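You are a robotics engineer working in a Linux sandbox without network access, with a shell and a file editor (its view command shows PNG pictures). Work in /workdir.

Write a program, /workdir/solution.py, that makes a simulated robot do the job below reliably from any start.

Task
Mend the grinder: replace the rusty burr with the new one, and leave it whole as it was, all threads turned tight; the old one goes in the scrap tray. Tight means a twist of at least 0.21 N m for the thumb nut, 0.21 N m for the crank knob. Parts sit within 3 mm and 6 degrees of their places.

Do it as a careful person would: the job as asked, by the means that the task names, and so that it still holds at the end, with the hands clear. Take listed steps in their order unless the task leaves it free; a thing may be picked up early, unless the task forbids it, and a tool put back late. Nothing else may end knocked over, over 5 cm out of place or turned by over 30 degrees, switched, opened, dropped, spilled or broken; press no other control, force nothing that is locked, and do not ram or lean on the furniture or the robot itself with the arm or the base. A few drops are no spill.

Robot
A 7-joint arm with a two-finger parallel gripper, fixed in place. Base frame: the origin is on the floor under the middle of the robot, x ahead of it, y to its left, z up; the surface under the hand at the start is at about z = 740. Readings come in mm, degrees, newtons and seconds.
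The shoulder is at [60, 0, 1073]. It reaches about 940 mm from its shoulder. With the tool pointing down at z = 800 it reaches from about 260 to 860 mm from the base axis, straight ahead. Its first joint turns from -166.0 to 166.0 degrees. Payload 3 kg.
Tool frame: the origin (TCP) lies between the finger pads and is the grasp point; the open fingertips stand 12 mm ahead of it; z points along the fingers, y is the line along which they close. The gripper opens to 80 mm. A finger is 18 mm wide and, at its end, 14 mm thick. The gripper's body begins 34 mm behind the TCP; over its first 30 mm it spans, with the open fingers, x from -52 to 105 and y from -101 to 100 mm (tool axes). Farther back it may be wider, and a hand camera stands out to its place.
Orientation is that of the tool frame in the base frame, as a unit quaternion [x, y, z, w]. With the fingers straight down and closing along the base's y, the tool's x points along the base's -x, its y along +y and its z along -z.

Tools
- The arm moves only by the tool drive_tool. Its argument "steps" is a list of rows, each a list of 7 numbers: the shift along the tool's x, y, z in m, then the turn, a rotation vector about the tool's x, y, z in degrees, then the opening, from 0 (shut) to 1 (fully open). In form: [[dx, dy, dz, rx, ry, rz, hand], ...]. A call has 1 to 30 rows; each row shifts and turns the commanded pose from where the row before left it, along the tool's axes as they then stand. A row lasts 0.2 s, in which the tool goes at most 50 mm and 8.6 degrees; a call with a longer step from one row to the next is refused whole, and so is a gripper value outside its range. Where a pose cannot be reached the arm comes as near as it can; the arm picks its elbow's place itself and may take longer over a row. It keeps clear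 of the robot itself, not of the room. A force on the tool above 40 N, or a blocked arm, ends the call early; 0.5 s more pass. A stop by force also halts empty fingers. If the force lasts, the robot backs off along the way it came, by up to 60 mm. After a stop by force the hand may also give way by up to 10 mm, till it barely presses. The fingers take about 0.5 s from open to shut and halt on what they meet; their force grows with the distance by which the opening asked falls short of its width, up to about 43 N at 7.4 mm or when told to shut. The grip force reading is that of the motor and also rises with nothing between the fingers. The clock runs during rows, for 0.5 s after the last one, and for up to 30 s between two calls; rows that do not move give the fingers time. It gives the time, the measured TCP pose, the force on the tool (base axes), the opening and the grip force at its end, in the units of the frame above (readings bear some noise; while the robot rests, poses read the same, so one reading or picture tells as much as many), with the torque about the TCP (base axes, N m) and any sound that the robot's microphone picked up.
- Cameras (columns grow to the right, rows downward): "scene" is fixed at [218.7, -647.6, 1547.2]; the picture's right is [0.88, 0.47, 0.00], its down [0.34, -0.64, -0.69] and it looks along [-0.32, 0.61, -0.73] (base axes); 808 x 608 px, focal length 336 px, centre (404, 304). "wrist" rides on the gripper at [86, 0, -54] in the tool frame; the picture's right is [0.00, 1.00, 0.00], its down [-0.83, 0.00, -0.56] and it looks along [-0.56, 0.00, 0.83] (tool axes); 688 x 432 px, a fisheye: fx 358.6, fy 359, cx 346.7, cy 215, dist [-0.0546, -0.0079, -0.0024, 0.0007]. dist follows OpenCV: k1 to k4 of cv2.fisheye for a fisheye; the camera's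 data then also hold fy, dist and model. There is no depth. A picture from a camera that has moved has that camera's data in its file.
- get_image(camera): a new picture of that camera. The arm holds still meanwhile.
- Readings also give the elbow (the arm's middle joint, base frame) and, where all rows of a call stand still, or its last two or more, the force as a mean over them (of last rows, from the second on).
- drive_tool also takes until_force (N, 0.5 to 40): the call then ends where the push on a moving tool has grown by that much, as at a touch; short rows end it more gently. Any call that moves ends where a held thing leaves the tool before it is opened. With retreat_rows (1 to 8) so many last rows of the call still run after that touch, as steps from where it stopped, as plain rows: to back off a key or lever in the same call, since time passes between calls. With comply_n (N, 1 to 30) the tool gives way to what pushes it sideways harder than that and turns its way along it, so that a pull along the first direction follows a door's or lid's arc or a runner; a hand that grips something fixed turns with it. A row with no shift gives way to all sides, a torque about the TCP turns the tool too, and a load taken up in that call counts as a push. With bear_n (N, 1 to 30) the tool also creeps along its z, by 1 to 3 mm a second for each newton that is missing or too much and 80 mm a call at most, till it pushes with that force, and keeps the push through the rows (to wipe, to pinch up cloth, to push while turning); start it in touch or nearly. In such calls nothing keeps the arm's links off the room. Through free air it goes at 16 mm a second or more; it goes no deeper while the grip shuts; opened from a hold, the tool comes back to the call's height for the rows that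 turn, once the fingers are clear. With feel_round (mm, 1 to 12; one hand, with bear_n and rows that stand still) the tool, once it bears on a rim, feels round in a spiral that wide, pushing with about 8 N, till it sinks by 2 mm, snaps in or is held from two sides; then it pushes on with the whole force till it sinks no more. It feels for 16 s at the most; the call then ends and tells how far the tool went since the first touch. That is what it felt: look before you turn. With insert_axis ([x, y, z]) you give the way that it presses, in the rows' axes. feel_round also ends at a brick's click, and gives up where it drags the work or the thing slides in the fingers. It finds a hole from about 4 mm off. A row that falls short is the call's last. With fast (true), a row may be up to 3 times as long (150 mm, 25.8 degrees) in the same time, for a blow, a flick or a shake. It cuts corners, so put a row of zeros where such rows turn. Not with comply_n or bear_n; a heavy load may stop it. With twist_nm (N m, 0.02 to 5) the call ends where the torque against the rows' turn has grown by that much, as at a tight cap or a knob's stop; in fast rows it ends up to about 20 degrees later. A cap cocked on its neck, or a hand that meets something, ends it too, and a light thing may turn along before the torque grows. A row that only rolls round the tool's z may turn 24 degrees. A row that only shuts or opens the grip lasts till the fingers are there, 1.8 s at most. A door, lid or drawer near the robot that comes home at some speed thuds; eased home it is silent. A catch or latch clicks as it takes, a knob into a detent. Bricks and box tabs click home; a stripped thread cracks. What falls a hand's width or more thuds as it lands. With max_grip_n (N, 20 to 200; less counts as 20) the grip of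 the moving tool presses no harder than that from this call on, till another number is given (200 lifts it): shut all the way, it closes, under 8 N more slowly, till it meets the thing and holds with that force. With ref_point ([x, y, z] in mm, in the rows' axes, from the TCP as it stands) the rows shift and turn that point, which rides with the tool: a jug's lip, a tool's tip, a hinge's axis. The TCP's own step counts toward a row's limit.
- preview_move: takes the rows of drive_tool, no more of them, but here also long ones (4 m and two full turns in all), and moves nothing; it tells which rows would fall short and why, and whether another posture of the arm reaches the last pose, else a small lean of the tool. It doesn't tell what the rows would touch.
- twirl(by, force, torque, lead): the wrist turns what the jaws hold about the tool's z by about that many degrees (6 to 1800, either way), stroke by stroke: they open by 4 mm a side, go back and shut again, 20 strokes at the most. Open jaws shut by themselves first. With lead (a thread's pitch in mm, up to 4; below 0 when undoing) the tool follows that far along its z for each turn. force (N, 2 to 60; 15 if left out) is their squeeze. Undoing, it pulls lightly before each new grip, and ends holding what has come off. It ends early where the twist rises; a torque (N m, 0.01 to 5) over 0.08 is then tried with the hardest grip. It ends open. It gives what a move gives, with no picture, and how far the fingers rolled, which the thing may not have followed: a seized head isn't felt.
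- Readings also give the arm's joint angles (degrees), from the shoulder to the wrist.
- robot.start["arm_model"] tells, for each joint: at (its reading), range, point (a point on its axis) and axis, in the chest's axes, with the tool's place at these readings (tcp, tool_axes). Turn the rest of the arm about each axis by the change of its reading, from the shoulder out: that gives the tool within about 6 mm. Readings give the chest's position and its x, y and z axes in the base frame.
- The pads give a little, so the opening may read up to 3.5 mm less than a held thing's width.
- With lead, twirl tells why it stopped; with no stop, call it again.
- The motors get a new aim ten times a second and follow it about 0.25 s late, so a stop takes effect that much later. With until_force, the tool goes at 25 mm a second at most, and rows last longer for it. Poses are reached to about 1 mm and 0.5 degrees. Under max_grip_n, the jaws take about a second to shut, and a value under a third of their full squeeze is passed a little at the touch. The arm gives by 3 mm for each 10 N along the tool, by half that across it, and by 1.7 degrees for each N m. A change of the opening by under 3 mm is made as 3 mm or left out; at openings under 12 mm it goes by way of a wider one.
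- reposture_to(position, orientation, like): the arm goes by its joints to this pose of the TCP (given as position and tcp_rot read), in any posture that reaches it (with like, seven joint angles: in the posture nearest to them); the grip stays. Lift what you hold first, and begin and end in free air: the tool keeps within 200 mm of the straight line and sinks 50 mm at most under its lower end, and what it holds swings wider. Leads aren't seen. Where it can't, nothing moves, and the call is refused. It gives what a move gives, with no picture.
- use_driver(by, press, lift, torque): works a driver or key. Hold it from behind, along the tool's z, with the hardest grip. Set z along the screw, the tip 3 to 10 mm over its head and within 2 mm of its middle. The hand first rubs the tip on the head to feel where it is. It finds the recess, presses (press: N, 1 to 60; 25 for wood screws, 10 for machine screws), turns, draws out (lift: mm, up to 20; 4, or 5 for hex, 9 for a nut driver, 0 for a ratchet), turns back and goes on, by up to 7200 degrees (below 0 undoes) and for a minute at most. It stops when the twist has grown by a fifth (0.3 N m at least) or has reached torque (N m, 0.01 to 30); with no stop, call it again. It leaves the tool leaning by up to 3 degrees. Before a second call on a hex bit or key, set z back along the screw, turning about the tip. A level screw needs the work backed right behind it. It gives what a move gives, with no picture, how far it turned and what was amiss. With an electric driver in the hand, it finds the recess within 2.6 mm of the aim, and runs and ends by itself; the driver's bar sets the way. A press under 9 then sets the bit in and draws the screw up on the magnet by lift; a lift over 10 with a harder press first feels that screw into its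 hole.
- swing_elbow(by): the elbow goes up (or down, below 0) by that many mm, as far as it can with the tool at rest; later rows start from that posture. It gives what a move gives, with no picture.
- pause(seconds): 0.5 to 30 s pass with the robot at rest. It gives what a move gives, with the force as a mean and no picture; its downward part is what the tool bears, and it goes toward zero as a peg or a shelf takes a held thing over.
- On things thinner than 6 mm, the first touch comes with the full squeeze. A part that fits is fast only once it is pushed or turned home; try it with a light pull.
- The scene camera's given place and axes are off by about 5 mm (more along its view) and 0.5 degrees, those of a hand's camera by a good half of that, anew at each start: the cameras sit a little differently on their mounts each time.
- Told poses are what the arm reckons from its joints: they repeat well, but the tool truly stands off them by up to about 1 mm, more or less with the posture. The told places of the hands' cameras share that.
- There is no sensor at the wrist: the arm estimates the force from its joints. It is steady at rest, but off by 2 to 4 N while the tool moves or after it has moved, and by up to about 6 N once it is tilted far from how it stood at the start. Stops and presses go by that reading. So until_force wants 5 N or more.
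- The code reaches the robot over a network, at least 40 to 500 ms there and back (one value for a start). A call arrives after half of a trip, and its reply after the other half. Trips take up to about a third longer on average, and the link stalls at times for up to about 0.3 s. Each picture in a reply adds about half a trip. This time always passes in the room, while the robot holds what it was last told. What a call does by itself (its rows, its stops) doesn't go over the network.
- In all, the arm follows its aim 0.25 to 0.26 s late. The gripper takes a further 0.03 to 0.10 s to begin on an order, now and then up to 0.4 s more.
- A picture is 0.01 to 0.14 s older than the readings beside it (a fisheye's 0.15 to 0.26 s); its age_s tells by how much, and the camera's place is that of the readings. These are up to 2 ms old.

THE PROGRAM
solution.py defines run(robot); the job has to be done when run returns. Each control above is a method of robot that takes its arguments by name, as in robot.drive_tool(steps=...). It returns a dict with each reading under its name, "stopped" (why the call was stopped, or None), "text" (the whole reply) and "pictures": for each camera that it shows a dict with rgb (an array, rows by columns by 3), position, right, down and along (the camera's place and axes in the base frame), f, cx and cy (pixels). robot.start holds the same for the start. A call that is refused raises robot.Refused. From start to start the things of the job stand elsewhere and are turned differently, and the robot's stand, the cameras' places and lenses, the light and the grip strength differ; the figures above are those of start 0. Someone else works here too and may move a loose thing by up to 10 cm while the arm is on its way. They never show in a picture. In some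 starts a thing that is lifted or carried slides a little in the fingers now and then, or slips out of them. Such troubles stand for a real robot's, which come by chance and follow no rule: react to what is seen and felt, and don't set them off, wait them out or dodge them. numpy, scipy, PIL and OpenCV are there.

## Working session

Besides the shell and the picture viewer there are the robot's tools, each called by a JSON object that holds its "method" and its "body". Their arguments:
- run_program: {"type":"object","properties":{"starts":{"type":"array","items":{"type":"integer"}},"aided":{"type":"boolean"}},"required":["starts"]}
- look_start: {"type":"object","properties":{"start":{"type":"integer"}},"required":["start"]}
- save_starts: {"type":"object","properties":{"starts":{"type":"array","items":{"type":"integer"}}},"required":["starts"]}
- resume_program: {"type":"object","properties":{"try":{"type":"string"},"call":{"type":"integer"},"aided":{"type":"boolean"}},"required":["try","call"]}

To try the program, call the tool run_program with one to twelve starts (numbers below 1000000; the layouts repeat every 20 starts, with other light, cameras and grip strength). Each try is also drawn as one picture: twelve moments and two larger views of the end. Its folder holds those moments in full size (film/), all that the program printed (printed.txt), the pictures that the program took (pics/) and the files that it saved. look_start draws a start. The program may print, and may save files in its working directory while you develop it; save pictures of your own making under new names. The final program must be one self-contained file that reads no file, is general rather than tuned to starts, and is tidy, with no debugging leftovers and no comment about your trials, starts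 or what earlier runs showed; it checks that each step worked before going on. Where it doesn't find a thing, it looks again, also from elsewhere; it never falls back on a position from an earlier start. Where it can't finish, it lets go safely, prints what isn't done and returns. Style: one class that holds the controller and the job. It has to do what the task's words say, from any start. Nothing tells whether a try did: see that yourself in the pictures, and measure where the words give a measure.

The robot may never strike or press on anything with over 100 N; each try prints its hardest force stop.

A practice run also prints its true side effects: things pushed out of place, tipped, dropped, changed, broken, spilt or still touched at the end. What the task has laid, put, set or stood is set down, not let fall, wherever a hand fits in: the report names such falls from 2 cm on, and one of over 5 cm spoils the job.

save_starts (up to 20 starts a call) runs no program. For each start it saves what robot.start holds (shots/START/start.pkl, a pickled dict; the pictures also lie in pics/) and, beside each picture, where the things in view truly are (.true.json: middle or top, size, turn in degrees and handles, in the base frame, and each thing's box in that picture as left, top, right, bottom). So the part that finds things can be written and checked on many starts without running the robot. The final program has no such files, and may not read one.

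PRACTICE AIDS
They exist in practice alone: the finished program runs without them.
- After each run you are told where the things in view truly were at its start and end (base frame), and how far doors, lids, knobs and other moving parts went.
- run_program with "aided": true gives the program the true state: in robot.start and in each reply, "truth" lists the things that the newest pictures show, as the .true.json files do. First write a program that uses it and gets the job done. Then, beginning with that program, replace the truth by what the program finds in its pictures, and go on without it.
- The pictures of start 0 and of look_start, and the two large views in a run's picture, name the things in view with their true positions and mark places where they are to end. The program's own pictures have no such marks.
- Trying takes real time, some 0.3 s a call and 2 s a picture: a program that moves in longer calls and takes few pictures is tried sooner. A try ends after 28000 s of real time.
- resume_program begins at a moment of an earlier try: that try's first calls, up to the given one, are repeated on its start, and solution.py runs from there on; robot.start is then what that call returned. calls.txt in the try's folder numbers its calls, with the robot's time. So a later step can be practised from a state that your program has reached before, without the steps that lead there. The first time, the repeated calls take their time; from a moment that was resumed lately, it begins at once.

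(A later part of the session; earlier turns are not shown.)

```bash
cd /workdir && sed -n 431,850p src/f_job.py
```

```text
            raise RuntimeError(f"the fingers missed the {name}")
        self.holding, self.held = name, pose(0, 0, 0, *np.degrees(np.cross(axis, axis * [1, 0, 1]))) @ held

    def let_go(self):
        name, self.holding = self.holding, None
        self.at[name] = self.tool @ self.held
        self.jaws(np.clip(self.reading["width"] + 10, PARTS[name].opening, 80))

    def pick(self, name, choices, least):
        """Takes a loose part with one of the grips, if any leaves the least room asked.

        The part is measured from above, and again between the fingers, where their shadow may hide much of it.
        """
        hand = self.free_grip(name, choices, least)
        if hand is None:
            return False
        onto = np.linalg.inv(self.at[name]) @ hand
        shots = [self.look_before(name, hand)]
        if self.confirm(name, shots):
            self.lower_to(self.at[name] @ onto)
            if self.confirm(name, shots + [self.shoot()], 0.25):
                self.move([self.at[name] @ onto])
                self.close_on(name)
                return True
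        raise RuntimeError(f"the {name} is not where it was")

    def choices_from_above(self, name, leans=(0, 10, 15, 20, -15, -20, 27, -27, 35)):
        part, heading = PARTS[name], yaw_of(pad_axes(self.aim))
        turns = part.turns if len(part.heights) == 1 else ANY_TURN
        headings = sorted((yaw_of(self.at[name]) + turn for turn in turns), key=lambda h: abs(wrap(h - heading)))
        return [(h, lean) for lean in leans for h in headings]

    def pick_from_above(self, name):
        if not self.pick(name, self.choices_from_above(name), 1):
            raise RuntimeError(f"the hand has no room to grip the {name}")

    # ------------------------------------------------------------ setting down

    def stance(self):
        """The hand's pose, heading along x, that stands the held part upright on the origin."""
        hand = np.linalg.inv(self.held)
        return pose(rz=-yaw_of(pad_axes(hand))) @ hand

    def free_spot(self, stance, bearings, next_turn=None, ample=85):
        """The hand's pose, from its stance and one of the bearings, that has the held part well apart from all else.

        With next_turn, the leaning hand can take it again there at that turn from its x.
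        """
        part, tops, points = PARTS[self.holding], self.tops(), self.map_points()
        room = CELL * ndimage.distance_transform_edt(self.bare & (tops == 0))
        ranges, ways = (np.linalg.norm(points[..., :2] - origin[:2], axis=2)
                        for origin in (self.shoulder, self.seat(self.holding)[:, 3]))
        cost = ways + abs(ranges - 560) / 2 - 3 * np.minimum(room, ample)
        spots = sorted(map(tuple, np.argwhere(room[::4, ::4] > 40) * 4), key=lambda cell: cost[cell])
        for cell, bearing in product(spots, bearings):
            hand = pose(*points[cell], rz=course_of(pose(*points[cell]), self.shoulder)[1] + bearing) @ stance
            stand = hand @ self.held
            hands = [hand] if next_turn is None else [hand, grip_on(part, stand, yaw_of(stand) + next_turn, LEAN)]
            if (room[self.cells(apply(stand, part.shape.edges[::5, :3]))].min() > 35
                    and min(spare_reach(h, self.shoulder) for h in hands) > 55
                    and min(self.headroom(h, tops, 80) for h in hands) > 15):
                return hand
        raise RuntimeError(f"there is no room to set the {self.holding} down")

    def set_down(self, hand):
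        """Lowers the held part till it stands, lets go and looks at it."""
        name = self.holding
        point, heading = (hand @ self.held)[:3, 3], yaw_of(pad_axes(hand))
        self.check_hold(self.look_from(raised(hand, 25)))
        hand = pose(*point, rz=heading) @ self.stance()
        self.move(line(self.aim, raised(hand, 20)) + line(raised(hand, 20), raised(hand, 5), 8))
        if not any(self.press(raised(hand, -depth), 3) > 1 for depth in (2, 4, 6, 8)):
            raise RuntimeError(f"the {name} found nothing to stand on")
        self.let_go()
        self.at[name] = at_height(upright(self.at[name]), point[2])
        self.move(line(self.aim, raised(hand, 55), 20))
        if not self.confirm(name, [self.shoot()]):
            raise RuntimeError(f"the {name} did not stay where it was put")

    def lay_down(self, lean):
        """Puts the held part on the bench as it hangs in the hand at this lean, and looks how it comes to rest."""
        name, stance = self.holding, hand_pose(0, 0, 0, 0, lean)
        stance = raised(stance, -apply(stance, self.bulk())[:, 2].min())
        hand = self.free_spot(stance, (90, 75) if lean > 40 else (180, 240, 120), ample=120)
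        self.travel(raised(hand, 20))
        self.creep(hand)
        self.let_go()
        if not self.examine(name, at_height(self.at[name], self.grinder[2, 3])[:3, 3]):
            self.locate(name)

    # ------------------------------------------------------------ threads

    def stroke_span(self, name):
        """The hand's pose at the clockwise end of its room round a threaded part, and that room."""
        hand = self.seat_grips(name)[0]
        bearing = course_of(hand, self.shoulder)[3]
        room = 46 if PARTS[name].seat[0] else 360
        low, high = max(bearing - room, 70), min(bearing + room, 350)
        return bearing - low, high - low

    def stroke(self, name, hand, turn, push=0.0):
        """Opens, goes back to the pose hand, grips the part and turns it."""
        back = course_of(self.aim, self.shoulder)[3] - course_of(hand, self.shoulder)[3]
        here, gripping = hand @ pose(rz=-back), raised(hand, -push)
        way = [(step, PARTS[name].opening) for step in [self.aim, here, *roll(here, back)]]
        way += [(step, 0) for step in [hand, gripping, *roll(gripping, turn)]]
        if not self.drive(way, max_grip_n=GRIP):
            raise RuntimeError(f"the hand was stopped while turning the {name}")
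        if abs(self.reading["width"] - PARTS[name].width) > 2.5:
            raise RuntimeError(f"the fingers missed the {name}")

    def unscrew(self, name):
        """Undoes the part between the open fingers till it follows a light pull."""
        part = PARTS[name]
        to_end, room = self.stroke_span(name)
        hand, hold = self.aim @ pose(rz=to_end), np.linalg.inv(self.aim) @ self.at[name]
        left = part.thread - between(self.seat(name), self.at[name])[2]
        for turned in np.arange(0, 360 * (part.thread + 4), room):
            self.stroke(name, raised(hand, min(turned / 360, left)), -room)
            if turned + room > 360 * left:
                rest = self.aim
                if self.press(raised(rest, 3)) > -1 and self.press(raised(rest, 5)) > -1.2:
                    self.holding, self.held = name, hold
                    return
                self.press(rest)
        raise RuntimeError(f"the {name} does not come off")

    def run_down(self, name):
        """Screws the part between the open fingers on, till it is just short of bearing."""
        to_end, room = self.stroke_span(name)
        hand = self.aim @ pose(rz=to_end - room)
        for turned in np.arange(0, 360 * FREE_TURNS - room, room):
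            self.stroke(name, raised(hand, -turned / 360), room, 2 if turned < 540 else 0.6)
        self.jaws(PARTS[name].opening)

    def twist(self, name, hand, limit):
        """Grips a threaded part and turns it on by a short stroke; tells whether the twist rose to the limit."""
        self.stroke(name, hand, 0)
        self.drive([(hand @ pose(rz=turn), 0) for turn in range(4, 61, 4)], twist_nm=limit)
        return "torque" in (self.reading["stopped"] or "")

    def tighten(self, name):
        """Turns a threaded part on till it resists three times running, then nips it up.

        Both limits lie well over the twist that is asked, as the reading is rough.
        """
        self.reach_into_grinder(name)
        hand, firm = self.aim @ pose(rz=-30), 0
        for _ in range(24):
            firm = firm + 1 if self.twist(name, hand, TIGHT) else 0
            if firm == 3:
                self.twist(name, hand, NIPPED)
                self.twist(name, hand, NIPPED)
                self.jaws(PARTS[name].opening)
                return self.check_seat(name)
        raise RuntimeError(f"the {name} does not get tight")

    # ------------------------------------------------------------ the job

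    def reach_into_grinder(self, name):
        """Brings the open fingers round a part that is on the grinder."""
        hand = self.grinder_grip(name)
        drift = self.seen_seat(name, self.look_before(name, hand)) @ np.linalg.inv(self.seat(name))
        self.at[name] = drift @ self.at[name]
        self.lower_to(drift @ hand)

    def take_off(self, name):
        if name not in self.mounted:
            return
        self.reach_into_grinder(name)
        if PARTS[name].thread:
            self.unscrew(name)
        else:
            self.close_on(name)
        self.park(name)

    def park(self, name):
        """Draws the held part off the grinder, if it is on it, and stands it on the bench."""
        rise = self.clear_height(name) - (self.aim @ self.held)[2, 3] if name in self.mounted else 20
        top = raised(self.aim, max(rise, 0))
        if self.creep(raised(self.aim, np.clip(rise, 0, 20)), 20) < -3:
            raise RuntimeError(f"the {name} is stuck")
        self.move(line(self.aim, top, 12))
        self.mounted.discard(name)
        self.check_hold(self.shoot())
        bearing, lean = course_of(self.aim, self.shoulder)[3:]
        if tilt_of(self.aim @ self.held) < 6:
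            self.set_down(self.free_spot(self.stance(), (35, 55, 80) if lean > 40 else (bearing, 180, 120, 240)))
        else:
            self.lay_down(lean)
            self.stand_up(name)

    def clear_height(self, name):
        """The height at which a part's foot is free of its shaft or stud."""
        return self.grinder[2, 3] + (78 if PARTS[name].seat[0] else 148) + 12

    def fetch(self, name):
        """Takes a part off the bench with a grip that fits at the grinder, moving it first if need be."""
        part, turn = PARTS[name], yaw_of(pad_axes(self.seat_grips(name)[0])) - yaw_of(self.grinder)
        for _ in range(3):
            if len(part.heights) == 1:
                if self.pick(name, self.choices_from_above(name, [0]), 1):
                    return
                self.pick_from_above(name)
                self.park(name)
            else:
                if self.pick(name, [(yaw_of(self.at[name]) + turn + extra - 90, LEAN) for extra in part.turns], 10):
                    return
                self.pick_from_above(name)
                offset = yaw_of(pad_axes(np.linalg.inv(self.held))) - turn
                self.set_down(self.free_spot(self.stance(), offset + np.array([45, 30, 65, 90, 120]), turn))
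        raise RuntimeError(f"the hand has no room to grip the {name}")

    def line_up(self, name):
        """From one picture of part and grinder, the hand's pose that has the held part in its seat."""
        shot = self.shoot()
        if self.check_hold(shot) > 4:
            raise RuntimeError(f"the {name} tipped in the fingers")
        return self.seated_hand(name, self.seen_seat(name, shot))

    def seated_hand(self, name, seat):
        """The hand's pose that has the held part in the seat, turned as suits the hand best."""
        period = PARTS[name].period
        hand = seat @ np.linalg.inv(self.held)
        turn = min((wrap(yaw_of(pad_axes(grip)) - yaw_of(pad_axes(hand))) for grip in self.seat_grips(name)), key=abs)
        return seat @ pose(rz=turn - (wrap(turn, period) if period else 0)) @ np.linalg.inv(self.held)

    def feel_in(self, hand):
        """Moves a part that bears on a rim round in a small spiral; gives the pose at which it sank."""
        axes = pad_axes(hand)
        wiggle = 0.7 if self.holding == "hopper" else 3.0
        for radius in (0.8, 1.5, 2.2, 3.0):
            angles = np.linspace(0, 2 * np.pi, int(8 + 4 * radius))
            way = [axes @ pose(radius * np.cos(a), radius * np.sin(a), rz=wiggle * np.sin(3 * a)) for a in angles]
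            self.drive([(step @ np.linalg.inv(axes) @ hand, 0) for step in way])
            if self.press(hand) < CAUGHT:
                return pose(*(self.tool - hand)[:2, 3]) @ hand
        raise RuntimeError(f"the {self.holding} does not go on")

    def sink(self, home, height):
        """Lowers the held part to this height over its seat, feeling it in wherever it catches.

        Takes and gives the hand's pose that has the part in its seat.
        """
        for _ in range(6):
            goal = raised(home, height)
            far = self.aim[2, 3] > goal[2, 3] + 8
            if (self.creep(goal) if far else self.press(goal, 3)) < CAUGHT:
                return home
            bearing = at_height(home, self.tool[2, 3] - 3)
            if self.press(bearing, 3) > CAUGHT:
                home = at_height(self.feel_in(bearing), home[2, 3])
        raise RuntimeError(f"the {self.holding} keeps catching")

    def put_on(self, name):
        part, seat = PARTS[name], self.seat(name)
        self.take_off(name)
        self.fetch(name)
        self.travel(raised(self.seated_hand(name, seat), self.clear_height(name) - seat[2, 3]))
        self.mounted.add(name)
        home, rims = self.line_up(name), np.subtract(part.rims, part.seat[1])
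        self.move([at_height(home, self.aim[2, 3])])
        self.sink(home, rims[0] + 4)
        home = self.line_up(name)
        for rim in rims:
            home = self.sink(self.sink(home, rim + 2.5), rim - 3)
        home = self.sink(home, part.thread + 3)
        if not 0.5 < self.press(raised(home, part.thread - 2.5), 3) < 4.5:
            raise RuntimeError(f"the {name} does not come to rest at the right height")
        self.let_go()
        if part.thread:
            self.move([grip_on(part, raised(home @ self.held, part.thread), yaw_of(self.seat_grips(name)[0]), 0)])
            self.run_down(name)
        self.check_seat(name)

    def judge_seat(self, name, shots):
        """Checks that the shots show a part in its seat.  Only touch tells a burr's height and turn."""
        part, seat = PARTS[name], self.seat(name)
        slack = [2, 2, 2 if len(part.heights) == 1 else 0.1, 1, 1, 5 if part.period > 90 else 1e-3]
        sure, frame = best_fit(shots, part.shape, [seat], slack, self.things(name))
        error = between(seat, frame)
        if sure < 0.4 or np.linalg.norm(error[:3]) > 2.8 or np.linalg.norm(error[3:5]) > 5.5 or abs(error[5]) > 5.5:
            raise RuntimeError(f"the {name} does not sit right")

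    def check_seat(self, name):
        self.at[name] = self.seat(name)
        self.move(line(self.aim, raised(self.aim, 55), 20))
        self.judge_seat(name, [self.shoot()])

    def over_tray(self):
        """The hand's pose that stands the held part in the tray."""
        tray, tops = self.at["tray"], self.tops()
        azimuth = course_of(tray, self.shoulder)[1]
        for x, bearing in product((0, -25, 25), range(90, 375, 15)):
            hand = pose(*apply(tray, [x, 0, 4]), rz=azimuth + bearing) @ self.stance()
            if spare_reach(hand, self.shoulder) > 5 and self.headroom(hand, tops, PARTS[self.holding].opening) > 4:
                return hand
        raise RuntimeError("the hand has no room over the tray")

    def in_tray(self, name):
        inside = np.linalg.inv(self.at["tray"]) @ self.at[name]
        return bool(in_solids([slab(68, 53, -5, 55)], apply(inside, PARTS[name].shape.edges[:, :3])).all())

    def sees_tray(self, view, name):
        """Whether the tray's colour fills its outline where it is thought to be, but for the named part."""
        shot = self.look_from(view)
        part = covered(shot, PARTS[name].shape.solids, self.tool @ self.held if self.holding else self.at[name])
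        tray = covered(shot, TRAY.solids, self.at["tray"]) & shot.room & ~part
        return np.sum(tray & coloured(shot, RED, self.bench_hue)) > 0.85 * np.sum(tray)

    def scrap(self, name):
        reach, azimuth, z = course_of(self.at["tray"], self.shoulder)[:3]
        view = self.vantage(hand_at([reach, azimuth, z + 150, 180, 0], self.shoulder))
        if not (self.sees_tray(view, name) or self.hunt("tray")):
            raise RuntimeError("the tray is not to be seen")
        if self.in_tray(name):
            return
        self.pick_from_above(name)
        if not self.sees_tray(raised(self.over_tray(), 110), name):
            raise RuntimeError("the tray is not where it was")
        self.set_down(self.over_tray())
        if not self.in_tray(name):
            raise RuntimeError(f"the {name} is not in the tray")

    def look_over(self):
        """Checks from two sides that the outer parts are all in their seats."""
        shots = [self.look_from(self.vantage(self.over_grinder(x, 0, 215, turn))) for x, turn in ((40, 0), (-40, 180))]
        for name in ("hopper", "left nut", "right nut", "bridge", "crank", "knob"):
            self.judge_seat(name, shots)

    # ------------------------------------------------------------ after a mishap

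    def locate(self, name):
        by_seat = np.linalg.norm((self.at[name] - self.seat(name))[:2, 3]) < 30
        if not (by_seat and self.spot_on_grinder(name, False) or self.hunt(name) or self.spot_on_grinder(name, True)):
            raise RuntimeError(f"the {name} is not to be seen")

    def handy(self, name):
        """Whether the job can go on with a part as it is now."""
        if name in self.mounted or name == "rusty burr" and self.in_tray(name):
            return True
        standing = tilt_of(self.at[name]) < 1 and abs(self.at[name][2, 3] - self.grinder[2, 3]) < 1
        return standing and self.free_grip(name, self.choices_from_above(name), 1) is not None

    def rescue(self, name):
        """Takes a part that has fallen over or is hemmed in, and puts it in the open as upright as the hand can."""
        maps = [np.maximum(self.tops(name, margin=margin), self.grinder[2, 3]) for margin in (2, 1, 0)]
        for tops, (hand, opening, lean) in product(maps, rescue_grips(name, self.at[name])):
            if spare_reach(hand, self.shoulder) > 10 and self.headroom(hand, tops, opening) > 0:
                break
        else:
            raise RuntimeError(f"the hand has no room to take the {name} up")
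        self.opening = opening
        self.travel(self.with_headroom(raised(hand, 45)))
        self.lower_to(hand)
        self.jaws(0, max_grip_n=GRIP)
        self.holding, self.held = name, np.linalg.inv(self.tool) @ self.at[name]
        self.move(line(self.aim, raised(self.aim, 20), 8))
        self.lay_down(lean)

    def stand_up(self, name):
        for _ in range(5):
            if self.handy(name):
                return
            self.rescue(name)
        raise RuntimeError(f"the {name} does not come to stand")

    def recover(self, name):
        """Gets the hand empty and the part to a known place from which it can be taken."""
        if self.holding:
            self.park(name)
        else:
            self.jaws(np.clip(self.reading["width"], PARTS[name].opening, 80))
            self.locate(name)
            self.stand_up(name)

    def attempt(self, action, *names):
        """Does one thing; tells whether it worked."""
        try:
            action(*names)
        except (RuntimeError, self.robot.Refused) as trouble:
            print(f"Trouble: {trouble}.")
            return False
        return True

    def persist(self, step, *names):
        """Tries a step, and again after each recovery; tells whether it worked in the end."""
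        return self.attempt(step, *names) or any(
            all(self.attempt(self.recover, name) for name in names) and self.attempt(step, *names) for _ in range(5))

    def ground(self):
        """Lowers the held part onto whatever is under it and lets go."""
        self.creep(at_height(self.aim, self.grinder[2, 3]))
        self.let_go()

    def withdraw(self):
        self.jaws(min(self.reading["width"] + 10, 80))
        self.move(line(self.aim, at_height(self.aim, ALOFT)))

    def work(self):
        plan = [(self.survey,)] + [(self.take_off, name) for name in STRIP]
        for name in BUILD:
            plan += [(self.put_on, name)] + [(self.tighten, threaded) for threaded in TIGHTEN_AFTER.get(name, ())]
        plan += [(self.scrap, "rusty burr"), (self.look_over,)]
        while plan and self.persist(*plan[0]):
            del plan[0]
        if self.holding:
            self.attempt(self.park, self.holding)
        if self.holding:
            self.attempt(self.ground)
        self.attempt(self.withdraw)
        left = [" the ".join([step.__name__.replace("_", " "), *names]) for step, *names in plan]
        print(f"Not done: {', '.join(left)}." if left else "The grinder is mended.")


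def run(robot):
    Mender(robot).work()
```

```bash
cd /workdir && cat src/d_vis.py; sed -n 138,181p runs/042_start93/log.txt | cut -c1-220; awk '$1>=374 && $1<=392' runs/042_start93/joints.txt | cut -c1-220 | head -30; head -3 runs/042_start93/joints.txt
```

```text
# ---------------------------------------------------------------- pictures

Shot = namedtuple("Shot", "rgb tone camera lens tool room")


def develop(picture, mount, tool, width):
    """A shot: the picture, a copy that brings out dark edges and those of colour, and its poses."""
    camera = np.eye(4)
    camera[:3] = np.column_stack([picture[key] for key in ("right", "down", "along", "position")])
    rgb = cv2.GaussianBlur(np.asarray(picture["rgb"], np.float32), (0, 0), 0.8)
    tone = np.sqrt((rgb + 12) / (np.median(rgb[:300, 150:-150]) + 12)).astype(np.float32)
    grey = tone.mean(2, keepdims=True)
    tone = grey + 3 * cv2.GaussianBlur(tone - grey, (0, 0), 0.8)
    lens = (picture["f"], picture["fy"], picture["cx"], picture["cy"], np.asarray(picture["dist"], float))
    shot = Shot(rgb, tone, camera @ mount, lens, tool, None)
    return shot._replace(room=open_view(shot, width))


def project(shot, points):
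    """Pixels (column, row) of points in the fisheye picture."""
    fx, fy, cx, cy, k = shot.lens
    local = (points - shot.camera[:3, 3]) @ shot.camera[:3, :3]
    off_axis = np.hypot(local[..., 0], local[..., 1]) + 1e-9
    angle = np.arctan2(off_axis, local[..., 2])
    sq = np.minimum(angle, 1.5) ** 2
    scale = angle * (1 + sq * (k[0] + sq * (k[1] + sq * (k[2] + sq * k[3])))) / off_axis
    return np.stack([cx + fx * scale * local[..., 0], cy + fy * scale * local[..., 1]], -1)


def in_frame(shot, pixels, margin=5):
    rows, columns = shot.rgb.shape[:2]
    u, v = pixels[..., 0], pixels[..., 1]
    lit = np.hypot(u - shot.lens[2], v - shot.lens[3]) < 0.95 * shot.lens[0]
    return lit & (u > margin) & (u < columns - margin) & (v > margin) & (v < rows - margin)


def pick_pixels(image, pixels, *channel):
    u = np.clip(np.rint(pixels[..., 0]).astype(int), 0, image.shape[1] - 1)
    v = np.clip(np.rint(pixels[..., 1]).astype(int), 0, image.shape[0] - 1)
    return image[(v, u, *channel)]


def fingers(width):
    """The two fingers in the tool's frame."""
    pieces = ((10.5, -1, 15.5, -8, 12.5), (12, 6, 27, -24, -8), (12, 14, 27, -36, -24))
    return [slab(half, (outer - inner) / 2, z0, z1, y=side * (width + inner + outer) / 2)
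            for side in (-1, 1) for half, inner, outer, z0, z1 in pieces]


def covered(shot, solids, frame):
    """Mask of the pixels that these solids cover."""
    mask = np.zeros(shot.rgb.shape[:2], np.uint8)
    for s in solids:
        points = apply(frame, corners([s], 6))
        if ((points - shot.camera[:3, 3]) @ shot.camera[:3, 2]).min() > 0:
            cv2.fillConvexPoly(mask, cv2.convexHull(project(shot, points).astype(np.int32)), 1)
    return mask > 0


def open_view(shot, width):
    """Mask of the pixels that show the room and not the hand."""
    rows, columns = shot.rgb.shape[:2]
    lit = in_frame(shot, grid(range(rows), range(columns))[:, ::-1]).reshape(rows, columns)
    palm = [slab(21, 17, -60, -34, y=y) for y in range(-85, 86, 34)]
    return lit & ~covered(shot, fingers(width) + palm, shot.tool)


def hidden(shot, points, shape, frame, grow=0.0):
    """Which points lie behind this shape, as the camera sees them."""
    into = np.linalg.inv(frame)
    start = apply(into, points)
    rays = apply(into, shot.camera[:3, 3]) - start
    behind = np.zeros(len(points), bool)
    for s in shape.solids:
        half_x, half_y = (max(s.a, s.b),) * 2 if s.is_round else (s.a, s.b)
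        box = np.array([[[s.x - half_x, s.y - half_y, s.z0]], [[s.x + half_x, s.y + half_y, s.z1]]])
        walls = (box + [[[-grow]], [[grow]]] - start) / (rays + 1e-9)
        enter, leave = np.maximum(walls.min(0).max(1), 0.012), np.minimum(walls.max(0).min(1), 1)
        cross = np.flatnonzero((enter < leave) & ~behind)
        if len(cross):
            inside = start[cross] + np.linspace(enter[cross] + 1e-4, leave[cross] - 1e-4, 16)[..., None] * rays[cross]
            behind[cross] = in_shape(shape._replace(solids=[s]), inside, grow).any(0)
    return behind


def seen_edges(shot, shape, frame, others=()):
    """The shape's edges that show at this pose: rows of point and tangent in its own frame."""
    edges = shape.edges
    rays = apply(np.linalg.inv(frame), shot.camera[:3, 3]) - edges[:, :3]
    rays /= np.linalg.norm(rays, axis=1, keepdims=True)
    edges = edges[(abs((rays * edges[:, 6:]).sum(1)) < 0.063) & (abs((rays * edges[:, 3:6]).sum(1)) < 0.9)]
    edges = edges[pick_pixels(shot.room, project(shot, apply(frame, edges[:, :3])))]
    edges = edges[~hidden(shot, apply(frame, edges[:, :3] + 0.2 * edges[:, 6:]), shape, frame)]
    for other, place in others:
        edges = edges[~hidden(shot, apply(frame, edges[:, :3]), other, place, 0.6)]
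    return edges[:, :6]


def edge_pixels(shot, edges, frame):
    """Where edges fall in the picture, and the unit normals across them."""
    pixels = project(shot, apply(frame, edges[:, :3]))
    along = project(shot, apply(frame, edges[:, :3] + 0.1 * edges[:, 3:])) - pixels
    along /= np.linalg.norm(along, axis=1, keepdims=True) + 1e-12
    return pixels, along[:, ::-1] * [1, -1]


def snap_to_edges(shot, pixels, normals, reach):
    """How far along each normal the picture's edge lies, and how sure it is (0 to 1)."""
    steps = span(reach + 1.5, 0.5)
    lines = pixels[:, None] + steps[:, None] * normals[:, None]
    beside = (normals[:, ::-1] * [1, -1])[:, None]
    profile = sum(cv2.remap(shot.tone, (lines + shift * beside).astype(np.float32), None, cv2.INTER_CUBIC,
                            borderMode=cv2.BORDER_REPLICATE) for shift in (-1.2, 0, 1.2)) / 3
    slope = np.linalg.norm(profile[:, 2:] - profile[:, :-2], axis=2)
    before, here, after, steps = slope[:, :-2], slope[:, 1:-1], slope[:, 2:], steps[2:-2]
    sure = np.clip((here - EDGE_FAINT) / (EDGE_CLEAR - EDGE_FAINT), 0, 1) * (here >= before) * (here >= after)
    best = np.arange(len(pixels)), (sure * here ** 0.3 * np.exp(-(steps / reach) ** 2)).argmax(1)
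    bend = np.minimum(before[best] - 2 * here[best] + after[best], -1e-9)
    return steps[best[1]] + np.clip(0.25 * (before[best] - after[best]) / bend, -0.25, 0.25), sure[best]


def match_edges(shot, edges, frame, reach):
    """Pairs model edges with the picture's: points, their pixels, normals and weights."""
    pixels, normals = edge_pixels(shot, edges, frame)
    offset, sure = snap_to_edges(shot, pixels, normals, reach)
    return edges[:, :3], pixels + offset[:, None] * normals, normals, sure


def misfit(shot, match, frame, reach):
    """Distances across the matched edges, weighted, with strays counting for little."""
    points, pixels, normals, sure = match
    error = ((project(shot, apply(frame, points)) - pixels) * normals).sum(1)
    soft = reach / 3
    return np.sign(error) * soft * np.sqrt(sure * np.log1p((error / soft) ** 2))


def agreement(shots, shape, frame, others=()):
    """The share of the shape's edges that the shots show at this pose; a mere glimpse counts for less."""
    views = [(shot, seen_edges(shot, shape, frame, others)) for shot in shots]
    found = [snap_to_edges(shot, *edge_pixels(shot, edges, frame), 3) for shot, edges in views if len(edges) > 20]
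    offset, sure = np.hstack(found + [np.zeros((2, 15))])
    return float(np.mean(sure * np.exp(-(offset / 1.5) ** 4)))


def refine(shots, shape, frame, slack, others=(), axes=None, reaches=(6, 4, 2.5, 2)):
    """The pose near frame that fits the shots best.

    Slack tells how free it is along and about the given axes, or else its own.
    """
    axes = frame if axes is None else axes
    within = np.linalg.inv(axes) @ frame
    change = np.zeros(6)
    for reach in reaches:
        now = axes @ pose(*change) @ within
        views = [(shot, seen_edges(shot, shape, now, others)) for shot in shots]
        matches = [(shot, match_edges(shot, edges, now, reach)) for shot, edges in views if len(edges)]

        def residuals(values):
            moved = axes @ pose(*values) @ within
            return np.concatenate([values / slack] + [misfit(s, m, moved, reach) for s, m in matches])

        change = least_squares(residuals, change, method="lm", max_nfev=100).x
    return axes @ pose(*change) @ within


def calibrate(shots, shape, frame):
    """The camera's error on its mount, and the pose of an upright shape, from views all round."""
    def remounted(values):
        return [shot._replace(camera=shot.camera @ pose(*values[:6])) for shot in shots]

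    def placed(values):
        return frame @ pose(*values[6:9], rz=values[9])

    views = [seen_edges(shot, shape, frame) for shot in shots]
    fit = np.zeros(10)
    for reach in (12, 8, 6, 4, 2.5, 2):
        matches = [match_edges(shot, edges, placed(fit), reach) for shot, edges in zip(remounted(fit), views)]

        def residuals(values):
            errors = [misfit(s, m, placed(values), reach) for s, m in zip(remounted(values), matches)]
            return np.concatenate([values / [3, 3, 4, 0.4, 0.4, 0.4, 9, 9, 9, 5], *errors])

        fit = least_squares(residuals, fit, method="lm", max_nfev=200).x
    return pose(*fit[:6]), placed(fit), remounted(fit)


def edge_maps(shot):
    """For eight directions, how clearly an edge runs across each pixel or near it."""
    dx, dy = (cv2.Sobel(shot.tone, cv2.CV_32F, *order) / 8 for order in ((1, 0), (0, 1)))
    xx, xy, yy = (dx * dx).sum(2), (dx * dy).sum(2), (dy * dy).sum(2)
    strength, direction = np.sqrt(xx + yy), np.arctan2(2 * xy, xx - yy)
    ridge = (strength / (cv2.dilate(strength, np.ones((3, 3))) + 1e-9)) ** 4
    clear = np.clip((strength - EDGE_FAINT) / (1.5 * EDGE_CLEAR), 0, 1) * ridge * shot.room
    maps = [clear * np.maximum(np.cos(direction - k * np.pi / 4), 0) ** 2 for k in range(8)]
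    kernel = cv2.getStructuringElement(cv2.MORPH_ELLIPSE, (5, 5))
    return np.dstack([cv2.GaussianBlur(cv2.dilate(m.astype(np.float32), kernel), (0, 0), 1) for m in maps])


def search(shots, shape, frames, shifts, others=(), keep=3):
    """The best few distinct poses among all frames, each moved by all shifts (base axes)."""
    maps = [edge_maps(shot) for shot in shots]
    found = []
    for frame in frames:
        hits = [np.zeros((len(shifts), 0))]
        for shot, clear in zip(shots, maps):
            edges = seen_edges(shot, shape, frame, others)
            edges = edges[::1 + len(shots) * len(edges) // 200]
            normals = edge_pixels(shot, edges, frame)[1]
            sector = np.rint(np.arctan2(normals[:, 1], normals[:, 0]) * 8 / np.pi).astype(int) % 8
            hits.append(pick_pixels(clear, project(shot, apply(frame, edges[:, :3]) + shifts[:, None]), sector))
        hits = np.hstack(hits)
        if hits.shape[1] >= 20:
            found.append((hits.mean(1).max(), pose(*shifts[hits.mean(1).argmax()]) @ frame))
    return [frame for _, frame in sorted(found, key=lambda item: -item[0])[:keep]]


def best_fit(shots, shape, starts, slack, others=(), axes=None):
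    """Refines each starting pose; gives the best agreement and its pose."""
    fits = [refine(shots, shape, start, slack, others, axes) for start in starts]
    return max(((agreement(shots, shape, fit, others), fit) for fit in fits),
               key=lambda item: item[0], default=(0.0, None))


def hue(rgb):
    logs = np.log(rgb + 8)
    return logs[..., :2] - logs[..., 1:]


def coloured(shot, colour, bench_hue):
    """Mask of the room's pixels that have this colour."""
    offset = hue(shot.rgb) - bench_hue
    return ((offset > colour[::2]) & (offset < colour[1::2])).all(-1) & shot.room


def peaks(score, least, apart, count):
    """Indices of the highest few local maxima of a map."""
    score, found = score.copy(), []
    while len(found) < count and score.max() > least:
        found.append(np.unravel_index(score.argmax(), score.shape))
        score[tuple(slice(max(i - apart, 0), i + apart + 1) for i in found[-1])] = 0
    return found


def spot_grinder(shot, level):
    """The likeliest pose of the whole grinder, a green column under a red knob, and its agreement."""
    steps = span(700, 8)
    feet = grid(steps + shot.camera[0, 3], steps + shot.camera[1, 3], [level]).reshape(len(steps), -1, 3)
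    green, red = (coloured(shot, colour, USUAL_BENCH_HUE) for colour in (GREEN, RED))

    def share(mask, offsets):
        return np.mean([pick_pixels(mask, project(shot, feet + offset)) for offset in offsets], 0)

    score = (share(green, grid([-25, 0, 25], [-25, 0, 25], [15, 45])) * share(red, grid([-7, 7], [-7, 7], [147]))
             * (1 - share(green | red, outline(rod(130, 0, 1), 0, 50)[0])))
    starts = []
    for cell in peaks(ndimage.gaussian_filter(score, 0.8), 0.1, 8, 3):
        frames = [pose(*feet[cell], rz=yaw) for yaw in range(0, 360, 8)]
        starts += search([shot], WHOLE, frames, grid(span(21, 3), span(21, 3), [0]))
    return best_fit([shot], WHOLE, starts, [9, 9, 3, 0.01, 0.01, 5])
== persist put_on left nut #339 t=990 cpu=147
  #343 confirm left nut True [0.73 0.73 0.74] [ -80. -120.   -0.] 
  #345 press -0.1 [-0.18 -0.05] [0.3, 0.1, 1.9] 
  #347 confirm left nut True [0.81 0.81 0.81] [ -80. -120.   -0.] 
  #349 closed 26.6 43.7 [562.  84. 757. 300.  -0.] [ 47.  42.  34. 119. -45.  31. -90.]
  #350 STOPPED stopped in row 18: the held thing left the tool; the commanded pose is now the measured one [-0.4, -1.1, -0.1] 0.0 [125.5, 603.8, 867.7]
  #350 SOUND ['heard: thud']
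!! Trouble: the left nut slipped out of the fingers.
== recover left nut #350 t=1019 cpu=148
== hunt left nut #351 t=1020 cpu=148
  spot left nut True [0.8  0.79 0.78 0.76 0.75 0.75] 
== rescue left nut #359 t=1043 cpu=162
  #362 press -0.7 [ 0.  -0.2] [-0.5, 0.5, 2.2] 
  #368 press 0.0 [-0.64  0.46] [0.1, 0.4, 1.9] foot 17.0
  #368 let_go 24.4 [543. 107. 758.  90.  52.] tilt 104
  spot left nut True [0.82 0.82 0.81 0.81 0.81 0.39] 
== rescue left nut #376 t=1110 cpu=172
!! Trouble: the hand fell short of its goal.
== recover left nut #377 t=1122 cpu=172
== hunt left nut #378 t=1123 cpu=172
  #380 swing [117.6, 1.2, -9.1, 114.3, 0.4, 64.4, 49.7]
  spot left nut True [0.8  0.79 0.79 0.78 0.78 0.38] 
== rescue left nut #389 t=1154 cpu=181
!! Trouble: the hand fell short of its goal.
== recover left nut #390 t=1166 cpu=181
== hunt left nut #391 t=1167 cpu=181
  #393 swing [118.7, 1.2, -10.1, 114.2, 0.0, 64.5, 50.1]
  spot left nut True [0.8  0.8  0.8  0.8  0.79 0.38] 
== rescue left nut #402 t=1198 cpu=191
!! Trouble: the hand fell short of its goal.
== recover left nut #403 t=1210 cpu=191
== hunt left nut #404 t=1211 cpu=191
  #406 swing [119.5, 1.4, -10.8, 114.0, 0.3, 64.7, 49.7]
  spot left nut True [0.79 0.79 0.78 0.78 0.78 0.4 ] 
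== rescue left nut #415 t=1242 cpu=200
!! Trouble: the hand fell short of its goal.
== recover left nut #416 t=1254 cpu=200
== hunt left nut #417 t=1255 cpu=200
  #419 swing [118.5, 1.4, -9.8, 114.1, 0.1, 64.5, 49.9]
  spot left nut True [0.82 0.82 0.81 0.81 0.81 0.4 ] 
== rescue left nut #428 t=1286 cpu=210
!! Trouble: the hand fell short of its goal.
!! Not done: put on the left nut, put on the right nut, tighten the right nut, tighten the left nut, tighten the right nut, put on the bridge, put on the crank, put on the knob, tighten the knob, scrap the rusty burr, lo
END #431 t=1303 cpu=210
375 drive_tool [ 95.  22.  13. 128.  -9.  31. 106.] [  26.  190. 1337.] [-107.  517.  840.] [-0.6, 0.2, -0.1] 37.4
377 drive_tool [126.  23. -14. 126. -24.  37. 119.] [ -41.  172. 1331.] [-114.  516.  841.] [0.2, -0.4, 0.2] 40.5
378 drive_tool [126.  23. -14. 126. -24.  37. 119.] [ -41.  172. 1331.] [-114.  516.  841.] [0.4, -0.3, 0.2] 40.5
379 drive_tool [123.   0.  -9. 116. -21.  69. 108.] [  24.   77. 1388.] [-114.  515. 1090.] [-0.2, 0.0, -0.3] 40.5
380 reposture_to [118.   1.  -9. 114.   0.  64.  50.] [  31.   84. 1387.] [-120.  530. 1090.] [0.4, -1.0, 0.7] 40.5
381 drive_tool [115.   1.  -5. 137.   0.  42.  19.] [  30.   83. 1387.] [-104.  467.  951.] [0.4, -0.9, 1.1] 40.5
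383 drive_tool [ 109.   20.   -1.  128.    0.   32. -140.] [   0.  177. 1341.] [-110.  518.  849.] [0.3, -0.9, 0.5] 40.5
384 drive_tool [ 109.   21.   -1.  128.    0.   31. -140.] [  -1.  182. 1337.] [-110.  518.  840.] [0.2, -2.0, -0.5] 40.5
386 drive_tool [127.  22. -18. 128.  13.  31. -30.] [ -36.  170. 1335.] [-109.  518.  841.] [0.9, 0.4, 0.4] 40.5
388 drive_tool [128.  23. -19. 128.  14.  31.  91.] [ -38.  170. 1334.] [-110.  518.  840.] [0.1, -0.3, 0.6] 40.5
390 drive_tool [127.  23. -15. 126. -22.  37. 118.] [ -42.  172. 1331.] [-114.  514.  840.] [1.2, 0.0, 0.8] 40.5
391 drive_tool [127.  23. -15. 126. -22.  37. 117.] [ -42.  172. 1331.] [-114.  515.  840.] [1.2, 0.1, 0.7] 40.5
392 drive_tool [124.   0. -10. 116. -20.  69. 108.] [  25.   76. 1389.] [-114.  514. 1091.] [0.6, 0.5, -0.2] 40.5
1 drive_tool [ 43. -19.  -3. 132.  -1.  67.   1.] [  45.  -20. 1399.] [ 408.  286. 1120.] [-2.8, -0.1, -0.4] 80.1
3 drive_tool [ 59.  -8.  14. 126.   2.  62. -18.] [  60.   39. 1397.] [ 204.  481. 1081.] [0.9, 0.0, -0.1] 80.1
5 drive_tool [  63.   14.   15.   99.   -4.   68. -100.] [ 111.  147. 1360.] [ 206.  610. 1081.] [0.0, -0.9, -0.4] 80.1
```

```bash
cd /workdir && cat dev/rec.py dev/debug.py; ls runs/042_start93; grep -n '^37[5-8]\|^ *37[5-8]' runs/042_start93/calls.txt | cut -c1-900
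```

```text
__name__='x'
exec(open('/workdir/dev/bundle.py').read())
for f in ('e_arm','f_job'): exec(open(f'/workdir/src/{f}.py').read())
_C={}
def recs(run):
    if run not in _C:
        a,b=run.split('.'); _C[run]=pickle.load(open(f'/workdir/runs/{int(a):03d}_start{b}/rec.pkl','rb'))
    return _C[run]
def state(run,n):
    R=recs(run); r=[x for x in R['rec'] if x['n']==n][0]; a,b=run.split('.')
    fs=sorted(glob.glob(f'/workdir/runs/{int(a):03d}_start{b}/pics/*_wrist.png'),key=lambda f:int(f.split('/')[-1].split('_')[0])); f=fs[len(fs)-len(R['rec'])+[x['n'] for x in R['rec']].index(n)][:-4]
    d=json.load(open(f+'.json')); d['rgb']=cv2.imread(f+'.png')[:,:,::-1].copy()
    m=Mender.__new__(Mender); last=R['rec'][-1]
    m.__dict__.update(tool=r['tool'],aim=r['tool'],mount=last['mount'],at=dict(r['at']),grinder=last['grinder'],holding=r['holding'],held=r['held'],bare=R['bare'],backdrop=R['backdrop'],bench_hue=R['hue'],shoulder=R['shoulder'],reading=dict(width=r['width']),truth=r['truth'])
    if not m.at: m.at={k:m.seat(k) for k in STRIP}
    return m,develop(d,m.mount,r['tool'],r['width'])
TN = {'knob': 'crank knob', 'crank': 'grinder crank', 'bridge': 'bearing bridge', 'right nut': 'thumb nut', 'left nut': 'thumb nut', 'hopper': 'grinder hopper', 'ring': 'ring burr', 'tray': 'scrap tray'}
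def partfit(solids,bores,plain,items,reach=5):
    shape,names=tagged(solids,bores,plain=plain); n=len(names); pl=shape._replace(edges=shape.edges[:,:9])
    H=np.zeros((2*n,2*n)); b=np.zeros(2*n); W=np.zeros(n); N=np.zeros(n); res=[]
    for s,fr,slack,others in items:
        if len(seen_full(s,shape,fr))<30: continue
        slack=np.array(slack); F=refine([s],pl,fr,slack,others); e=seen_full(s,shape,F)
        for o,p in others: e=e[~hidden(s,apply(F,e[:,:3]),o,p,0.6)]
        if len(e)<20: continue
        mt=match_edges(s,e[:,:6],F,reach)
        err=lambda fr,dd=0: ((project(s,apply(fr,e[:,:3]+dd))-mt[1])*mt[2]).sum(1)
        r=err(F); w=np.sqrt(mt[3]/(1+(r/(reach/3))**2)); A=np.array([(err(F@pose(*0.01*np.eye(6)[i]))-r)/0.01 for i in range(6)]).T*w[:,None]
        g=e[:,9].astype(int); B=np.zeros((len(e),2*n)); k=np.arange(len(e))
        for j,dd in enumerate((e[:,10:13],np.array([0,0,1.]))): B[k,2*g+j]=(err(F,0.01*dd)-r)/0.01*w
        P=np.linalg.inv(A.T@A+np.diag(1/slack**2)); H+=B.T@B-B.T@A@P@A.T@B; b+=B.T@(r*w)-B.T@A@P@(A.T@(r*w)+between(fr,F)/slack**2)
        np.add.at(W,g,w*w); np.add.at(N,g,1); res.append((s,pl,F,others,between(fr,F)))
    x=-np.linalg.solve(H+0.5*np.eye(2*n),b)
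    for i,nm in enumerate(names):
        if N[i]>0: print('%-40s n%5d sure %.2f'%(nm,N[i],W[i]/N[i]),x[2*i:2*i+2])
    return res
def views(runs,names,maxd=260,held=True):
    out=[]
    for run in runs:
        prev=None
        for r in recs(run)['rec']:
            for name in names:
                if name not in r['at']: continue
                h=r['holding']==name
                F=r['tool']@r['held'] if h else r['at'][name]
                ts=r['truth'].get(TN.get(name,name),[])
                if not ts or np.linalg.norm(apply(r['tool'],[86,0,-55])-F[:3,3])>maxd: continue
                t=min(ts,key=lambda t:np.linalg.norm(F[:3,3]-t['centre']))
                if t['tilt']>0 or (h and not held): continue
                m,s=state(run,r['n']); F=pose(*F[:3,3],rz=yaw_of(F))
                out.append((s,F,[2,2,.5,.1,.1,4 if PARTS[name].period else .001],m.things(name)))
    return out


# ---- development only
import pickle, time, traceback
np.set_printoptions(precision=2, suppress=True, linewidth=200)
_LOG = open('log.txt', 'w'); _JL = open('joints.txt', 'w'); _REC = []; _TRUTH = {}
def log(*a): print(*a, file=_LOG); _LOG.flush()
_print = print
def print(*a, **k):
    _print(*a, **k)
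    if 'file' not in k: log('!!', *a)
def _truth(r):
    tr = r.get('truth')
    if tr:
        _TRUTH.clear()
        for t in tr:
            if 'centre' in t: _TRUTH.setdefault(t['name'], []).append(t)
_TN = {'knob': 'crank knob', 'crank': 'grinder crank', 'bridge': 'bearing bridge', 'right nut': 'thumb nut', 'left nut': 'thumb nut', 'hopper': 'grinder hopper', 'ring': 'ring burr', 'tray': 'scrap tray'}
_TC = {'knob': (0,0,10), 'crank': (0,39.6,28), 'bridge': (0,0,8.75), 'right nut': (0,0,7.5), 'left nut': (0,0,7.5), 'hopper': (0,0,22.5), 'ring': (0,0,13), 'tray': (0,0,12.5)}
def _err(name, F):
    ts = _TRUTH.get(_TN.get(name, name))
    if not ts or F is None: return ''
    c = apply(F, _TC.get(name, (0, 0, 15))); t = min(ts, key=lambda t: np.linalg.norm(c - t['centre']))
    return 'ERR %s yaw %.1f/%s tilt %.1f/%s' % (np.round(c - t['centre'], 1), yaw_of(F), t['yaw'], tilt_of(F), t['tilt'])
class _Spy:
    def __init__(s, robot): s.r = robot; s.start = robot.start; s.Refused = robot.Refused; s.n = 0; s.t = 0
    def __getattr__(s, k):
        def call(**kw):
            s.n += 1
            r = getattr(s.r, k)(**kw); _truth(r); s.t = r.get('clock', s.t)
            if 'joint angles' in r: _print(s.n, k, np.round(r['joint angles']), np.round(r['elbow']), np.round(r['position']), r['contact_force'], r['width'], file=_JL, flush=True)
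            if r.get('stopped') and 'torque grew' not in r['stopped']: log('  #%d STOPPED' % s.n, r['stopped'][:170], r.get('contact_force'), r.get('width'), r.get('position'))
            if 'sound' in r['text'].lower() or 'heard' in r['text'].lower(): log('  #%d SOUND' % s.n, [l for l in r['text'].split('\n') if 'sound' in l.lower() or 'heard' in l.lower()])
            if k in ('swing_elbow', 'reposture_to'): log('  #%d swing' % s.n, r['joint angles'])
            return r
        return call
_agree = agreement; _AG = []
def agreement(*a, **k):
    v = _agree(*a, **k); _AG.append(v); return v
def _wrap(name, before=None, after=None):
    f = getattr(Mender, name, None)
    if f is None: return
    def g(self, *a, **k):
        if before: before(self, *a)
        n = len(_AG); r = f(self, *a, **k)
        if after: after(self, r, np.array(_AG[n:]), *a)
        return r
    g.__name__ = name; setattr(Mender, name, g)
def _G(s, F): return np.round(between(s.grinder, F)[:3])
for _n in ('persist', 'hunt', 'recover', 'rescue'):
    _wrap(_n, lambda s, *a, n=_n: log('== %s %s #%d t=%.0f cpu=%.0f' % (n, ' '.join(getattr(x, '__name__', x) for x in a), s.robot.n, s.robot.t, time.process_time())))
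_wrap('survey', None, lambda s, r, ag: log('survey mount', between(np.eye(4), s.mount), between(np.eye(4), s.grinder), _err('hopper', s.at['hopper'])))
_wrap('spot', None, lambda s, r, ag, name, *a: log('  spot', name, r, np.sort(ag)[::-1][:6], _err(name, s.at.get(name))))
_wrap('spot_on_grinder', None, lambda s, r, ag, name, *a: log('  on_grinder', name, r, ag, _G(s, s.at[name]), _err(name, s.at.get(name))))
_wrap('confirm', None, lambda s, r, ag, name, *a: log('  #%d confirm' % s.robot.n, name, r, ag, _G(s, s.at[name]), _err(name, s.at[name])))
_H = [None]
_wrap('check_hold', lambda s, *a: _H.append(s.tool @ s.held), lambda s, r, ag, sh: log('  #%d hold' % s.robot.n, np.r_[(s.tool @ s.held - _H[-1])[:3, 3] @ pad_axes(s.tool)[:3, :3], r].round(1), '%.2f' % _agree([sh], PARTS[s.holding].shape, s.tool @ s.held, s.things()), 'w', s.reading['width'], _err(s.holding, s.tool @ s.held)))
_wrap('press', None, lambda s, r, ag, goal, *a: log('  #%d press %.1f' % (s.robot.n, r), (s.tool - goal)[:2, 3], s.reading['contact_force'], 'foot %.1f' % ((s.tool @ s.held)[2, 3] - s.grinder[2, 3]) if s.holding else ''))
_wrap('close_on', None, lambda s, r, ag, *a: log('  #%d closed' % s.robot.n, s.reading['width'], s.reading['gripper_force'], course_of(s.tool, s.shoulder).round(), np.round(s.reading['joint angles'])))
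_wrap('feel_in', lambda s, *a: log('  FEEL', s.holding))
_TW = []
_wrap('drive', lambda s, *a: _H.append(s.tool), lambda s, r, ag, way: len(way) == 15 and way[0][1] == 0 and _TW.append('%.0f%s(%.2f)' % (between(_H[-1], s.tool)[5], '*' if s.reading['stopped'] else '', s.reading['wrist_torque'][2])))
_wrap('tighten', lambda *a: _TW.clear(), lambda s, r, ag, name: log('  twists', name, *_TW))
_bf = best_fit
def best_fit(shots, shape, starts, *a, **k):
    r = _bf(shots, shape, starts, *a, **k)
    import sys
    f = sys._getframe(1)
    if f.f_code.co_name == 'judge_seat': log('  #%d seat %s %.2f' % (f.f_locals['self'].robot.n, f.f_locals['name'], r[0]), between(starts[0], r[1]).round(1), _err(f.f_locals['name'], r[1]))
    return r
def _rec(s, r, ag): _REC.append(dict(n=s.robot.n, tool=s.tool, width=s.reading['width'], mount=s.mount, at=dict(s.at), grinder=s.grinder, holding=s.holding, held=s.held, truth=dict(_TRUTH)))
_wrap('shoot', None, _rec)
def run(robot):
    m = Mender(_Spy(robot))
    try: m.work()
    except Exception: log(traceback.format_exc()[-900:]); print(traceback.format_exc()[-200:])
    log('END #%d t=%.0f cpu=%.0f' % (m.robot.n, m.robot.t, time.process_time()))
    pickle.dump(dict(rec=_REC, bare=m.bare, backdrop=m.backdrop, hue=m.bench_hue, shoulder=m.shoulder), open('rec.pkl', 'wb'))
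_wrap('let_go', lambda s: log('  #%d let_go' % s.robot.n, s.reading['width'], course_of(s.tool, s.shoulder).round(), 'tilt %.0f' % tilt_of(s.tool @ s.held)) if tilt_of(s.tool @ s.held) > 3 else None)
calls.txt
film
film.png
joints.txt
log.txt
pics
printed.txt
rec.pkl
solution.py
375:375 1110.4 s drive_tool
376:376 1110.6 s get_image
377:377 1122.2 s drive_tool
378:378 1123.4 s drive_tool
```

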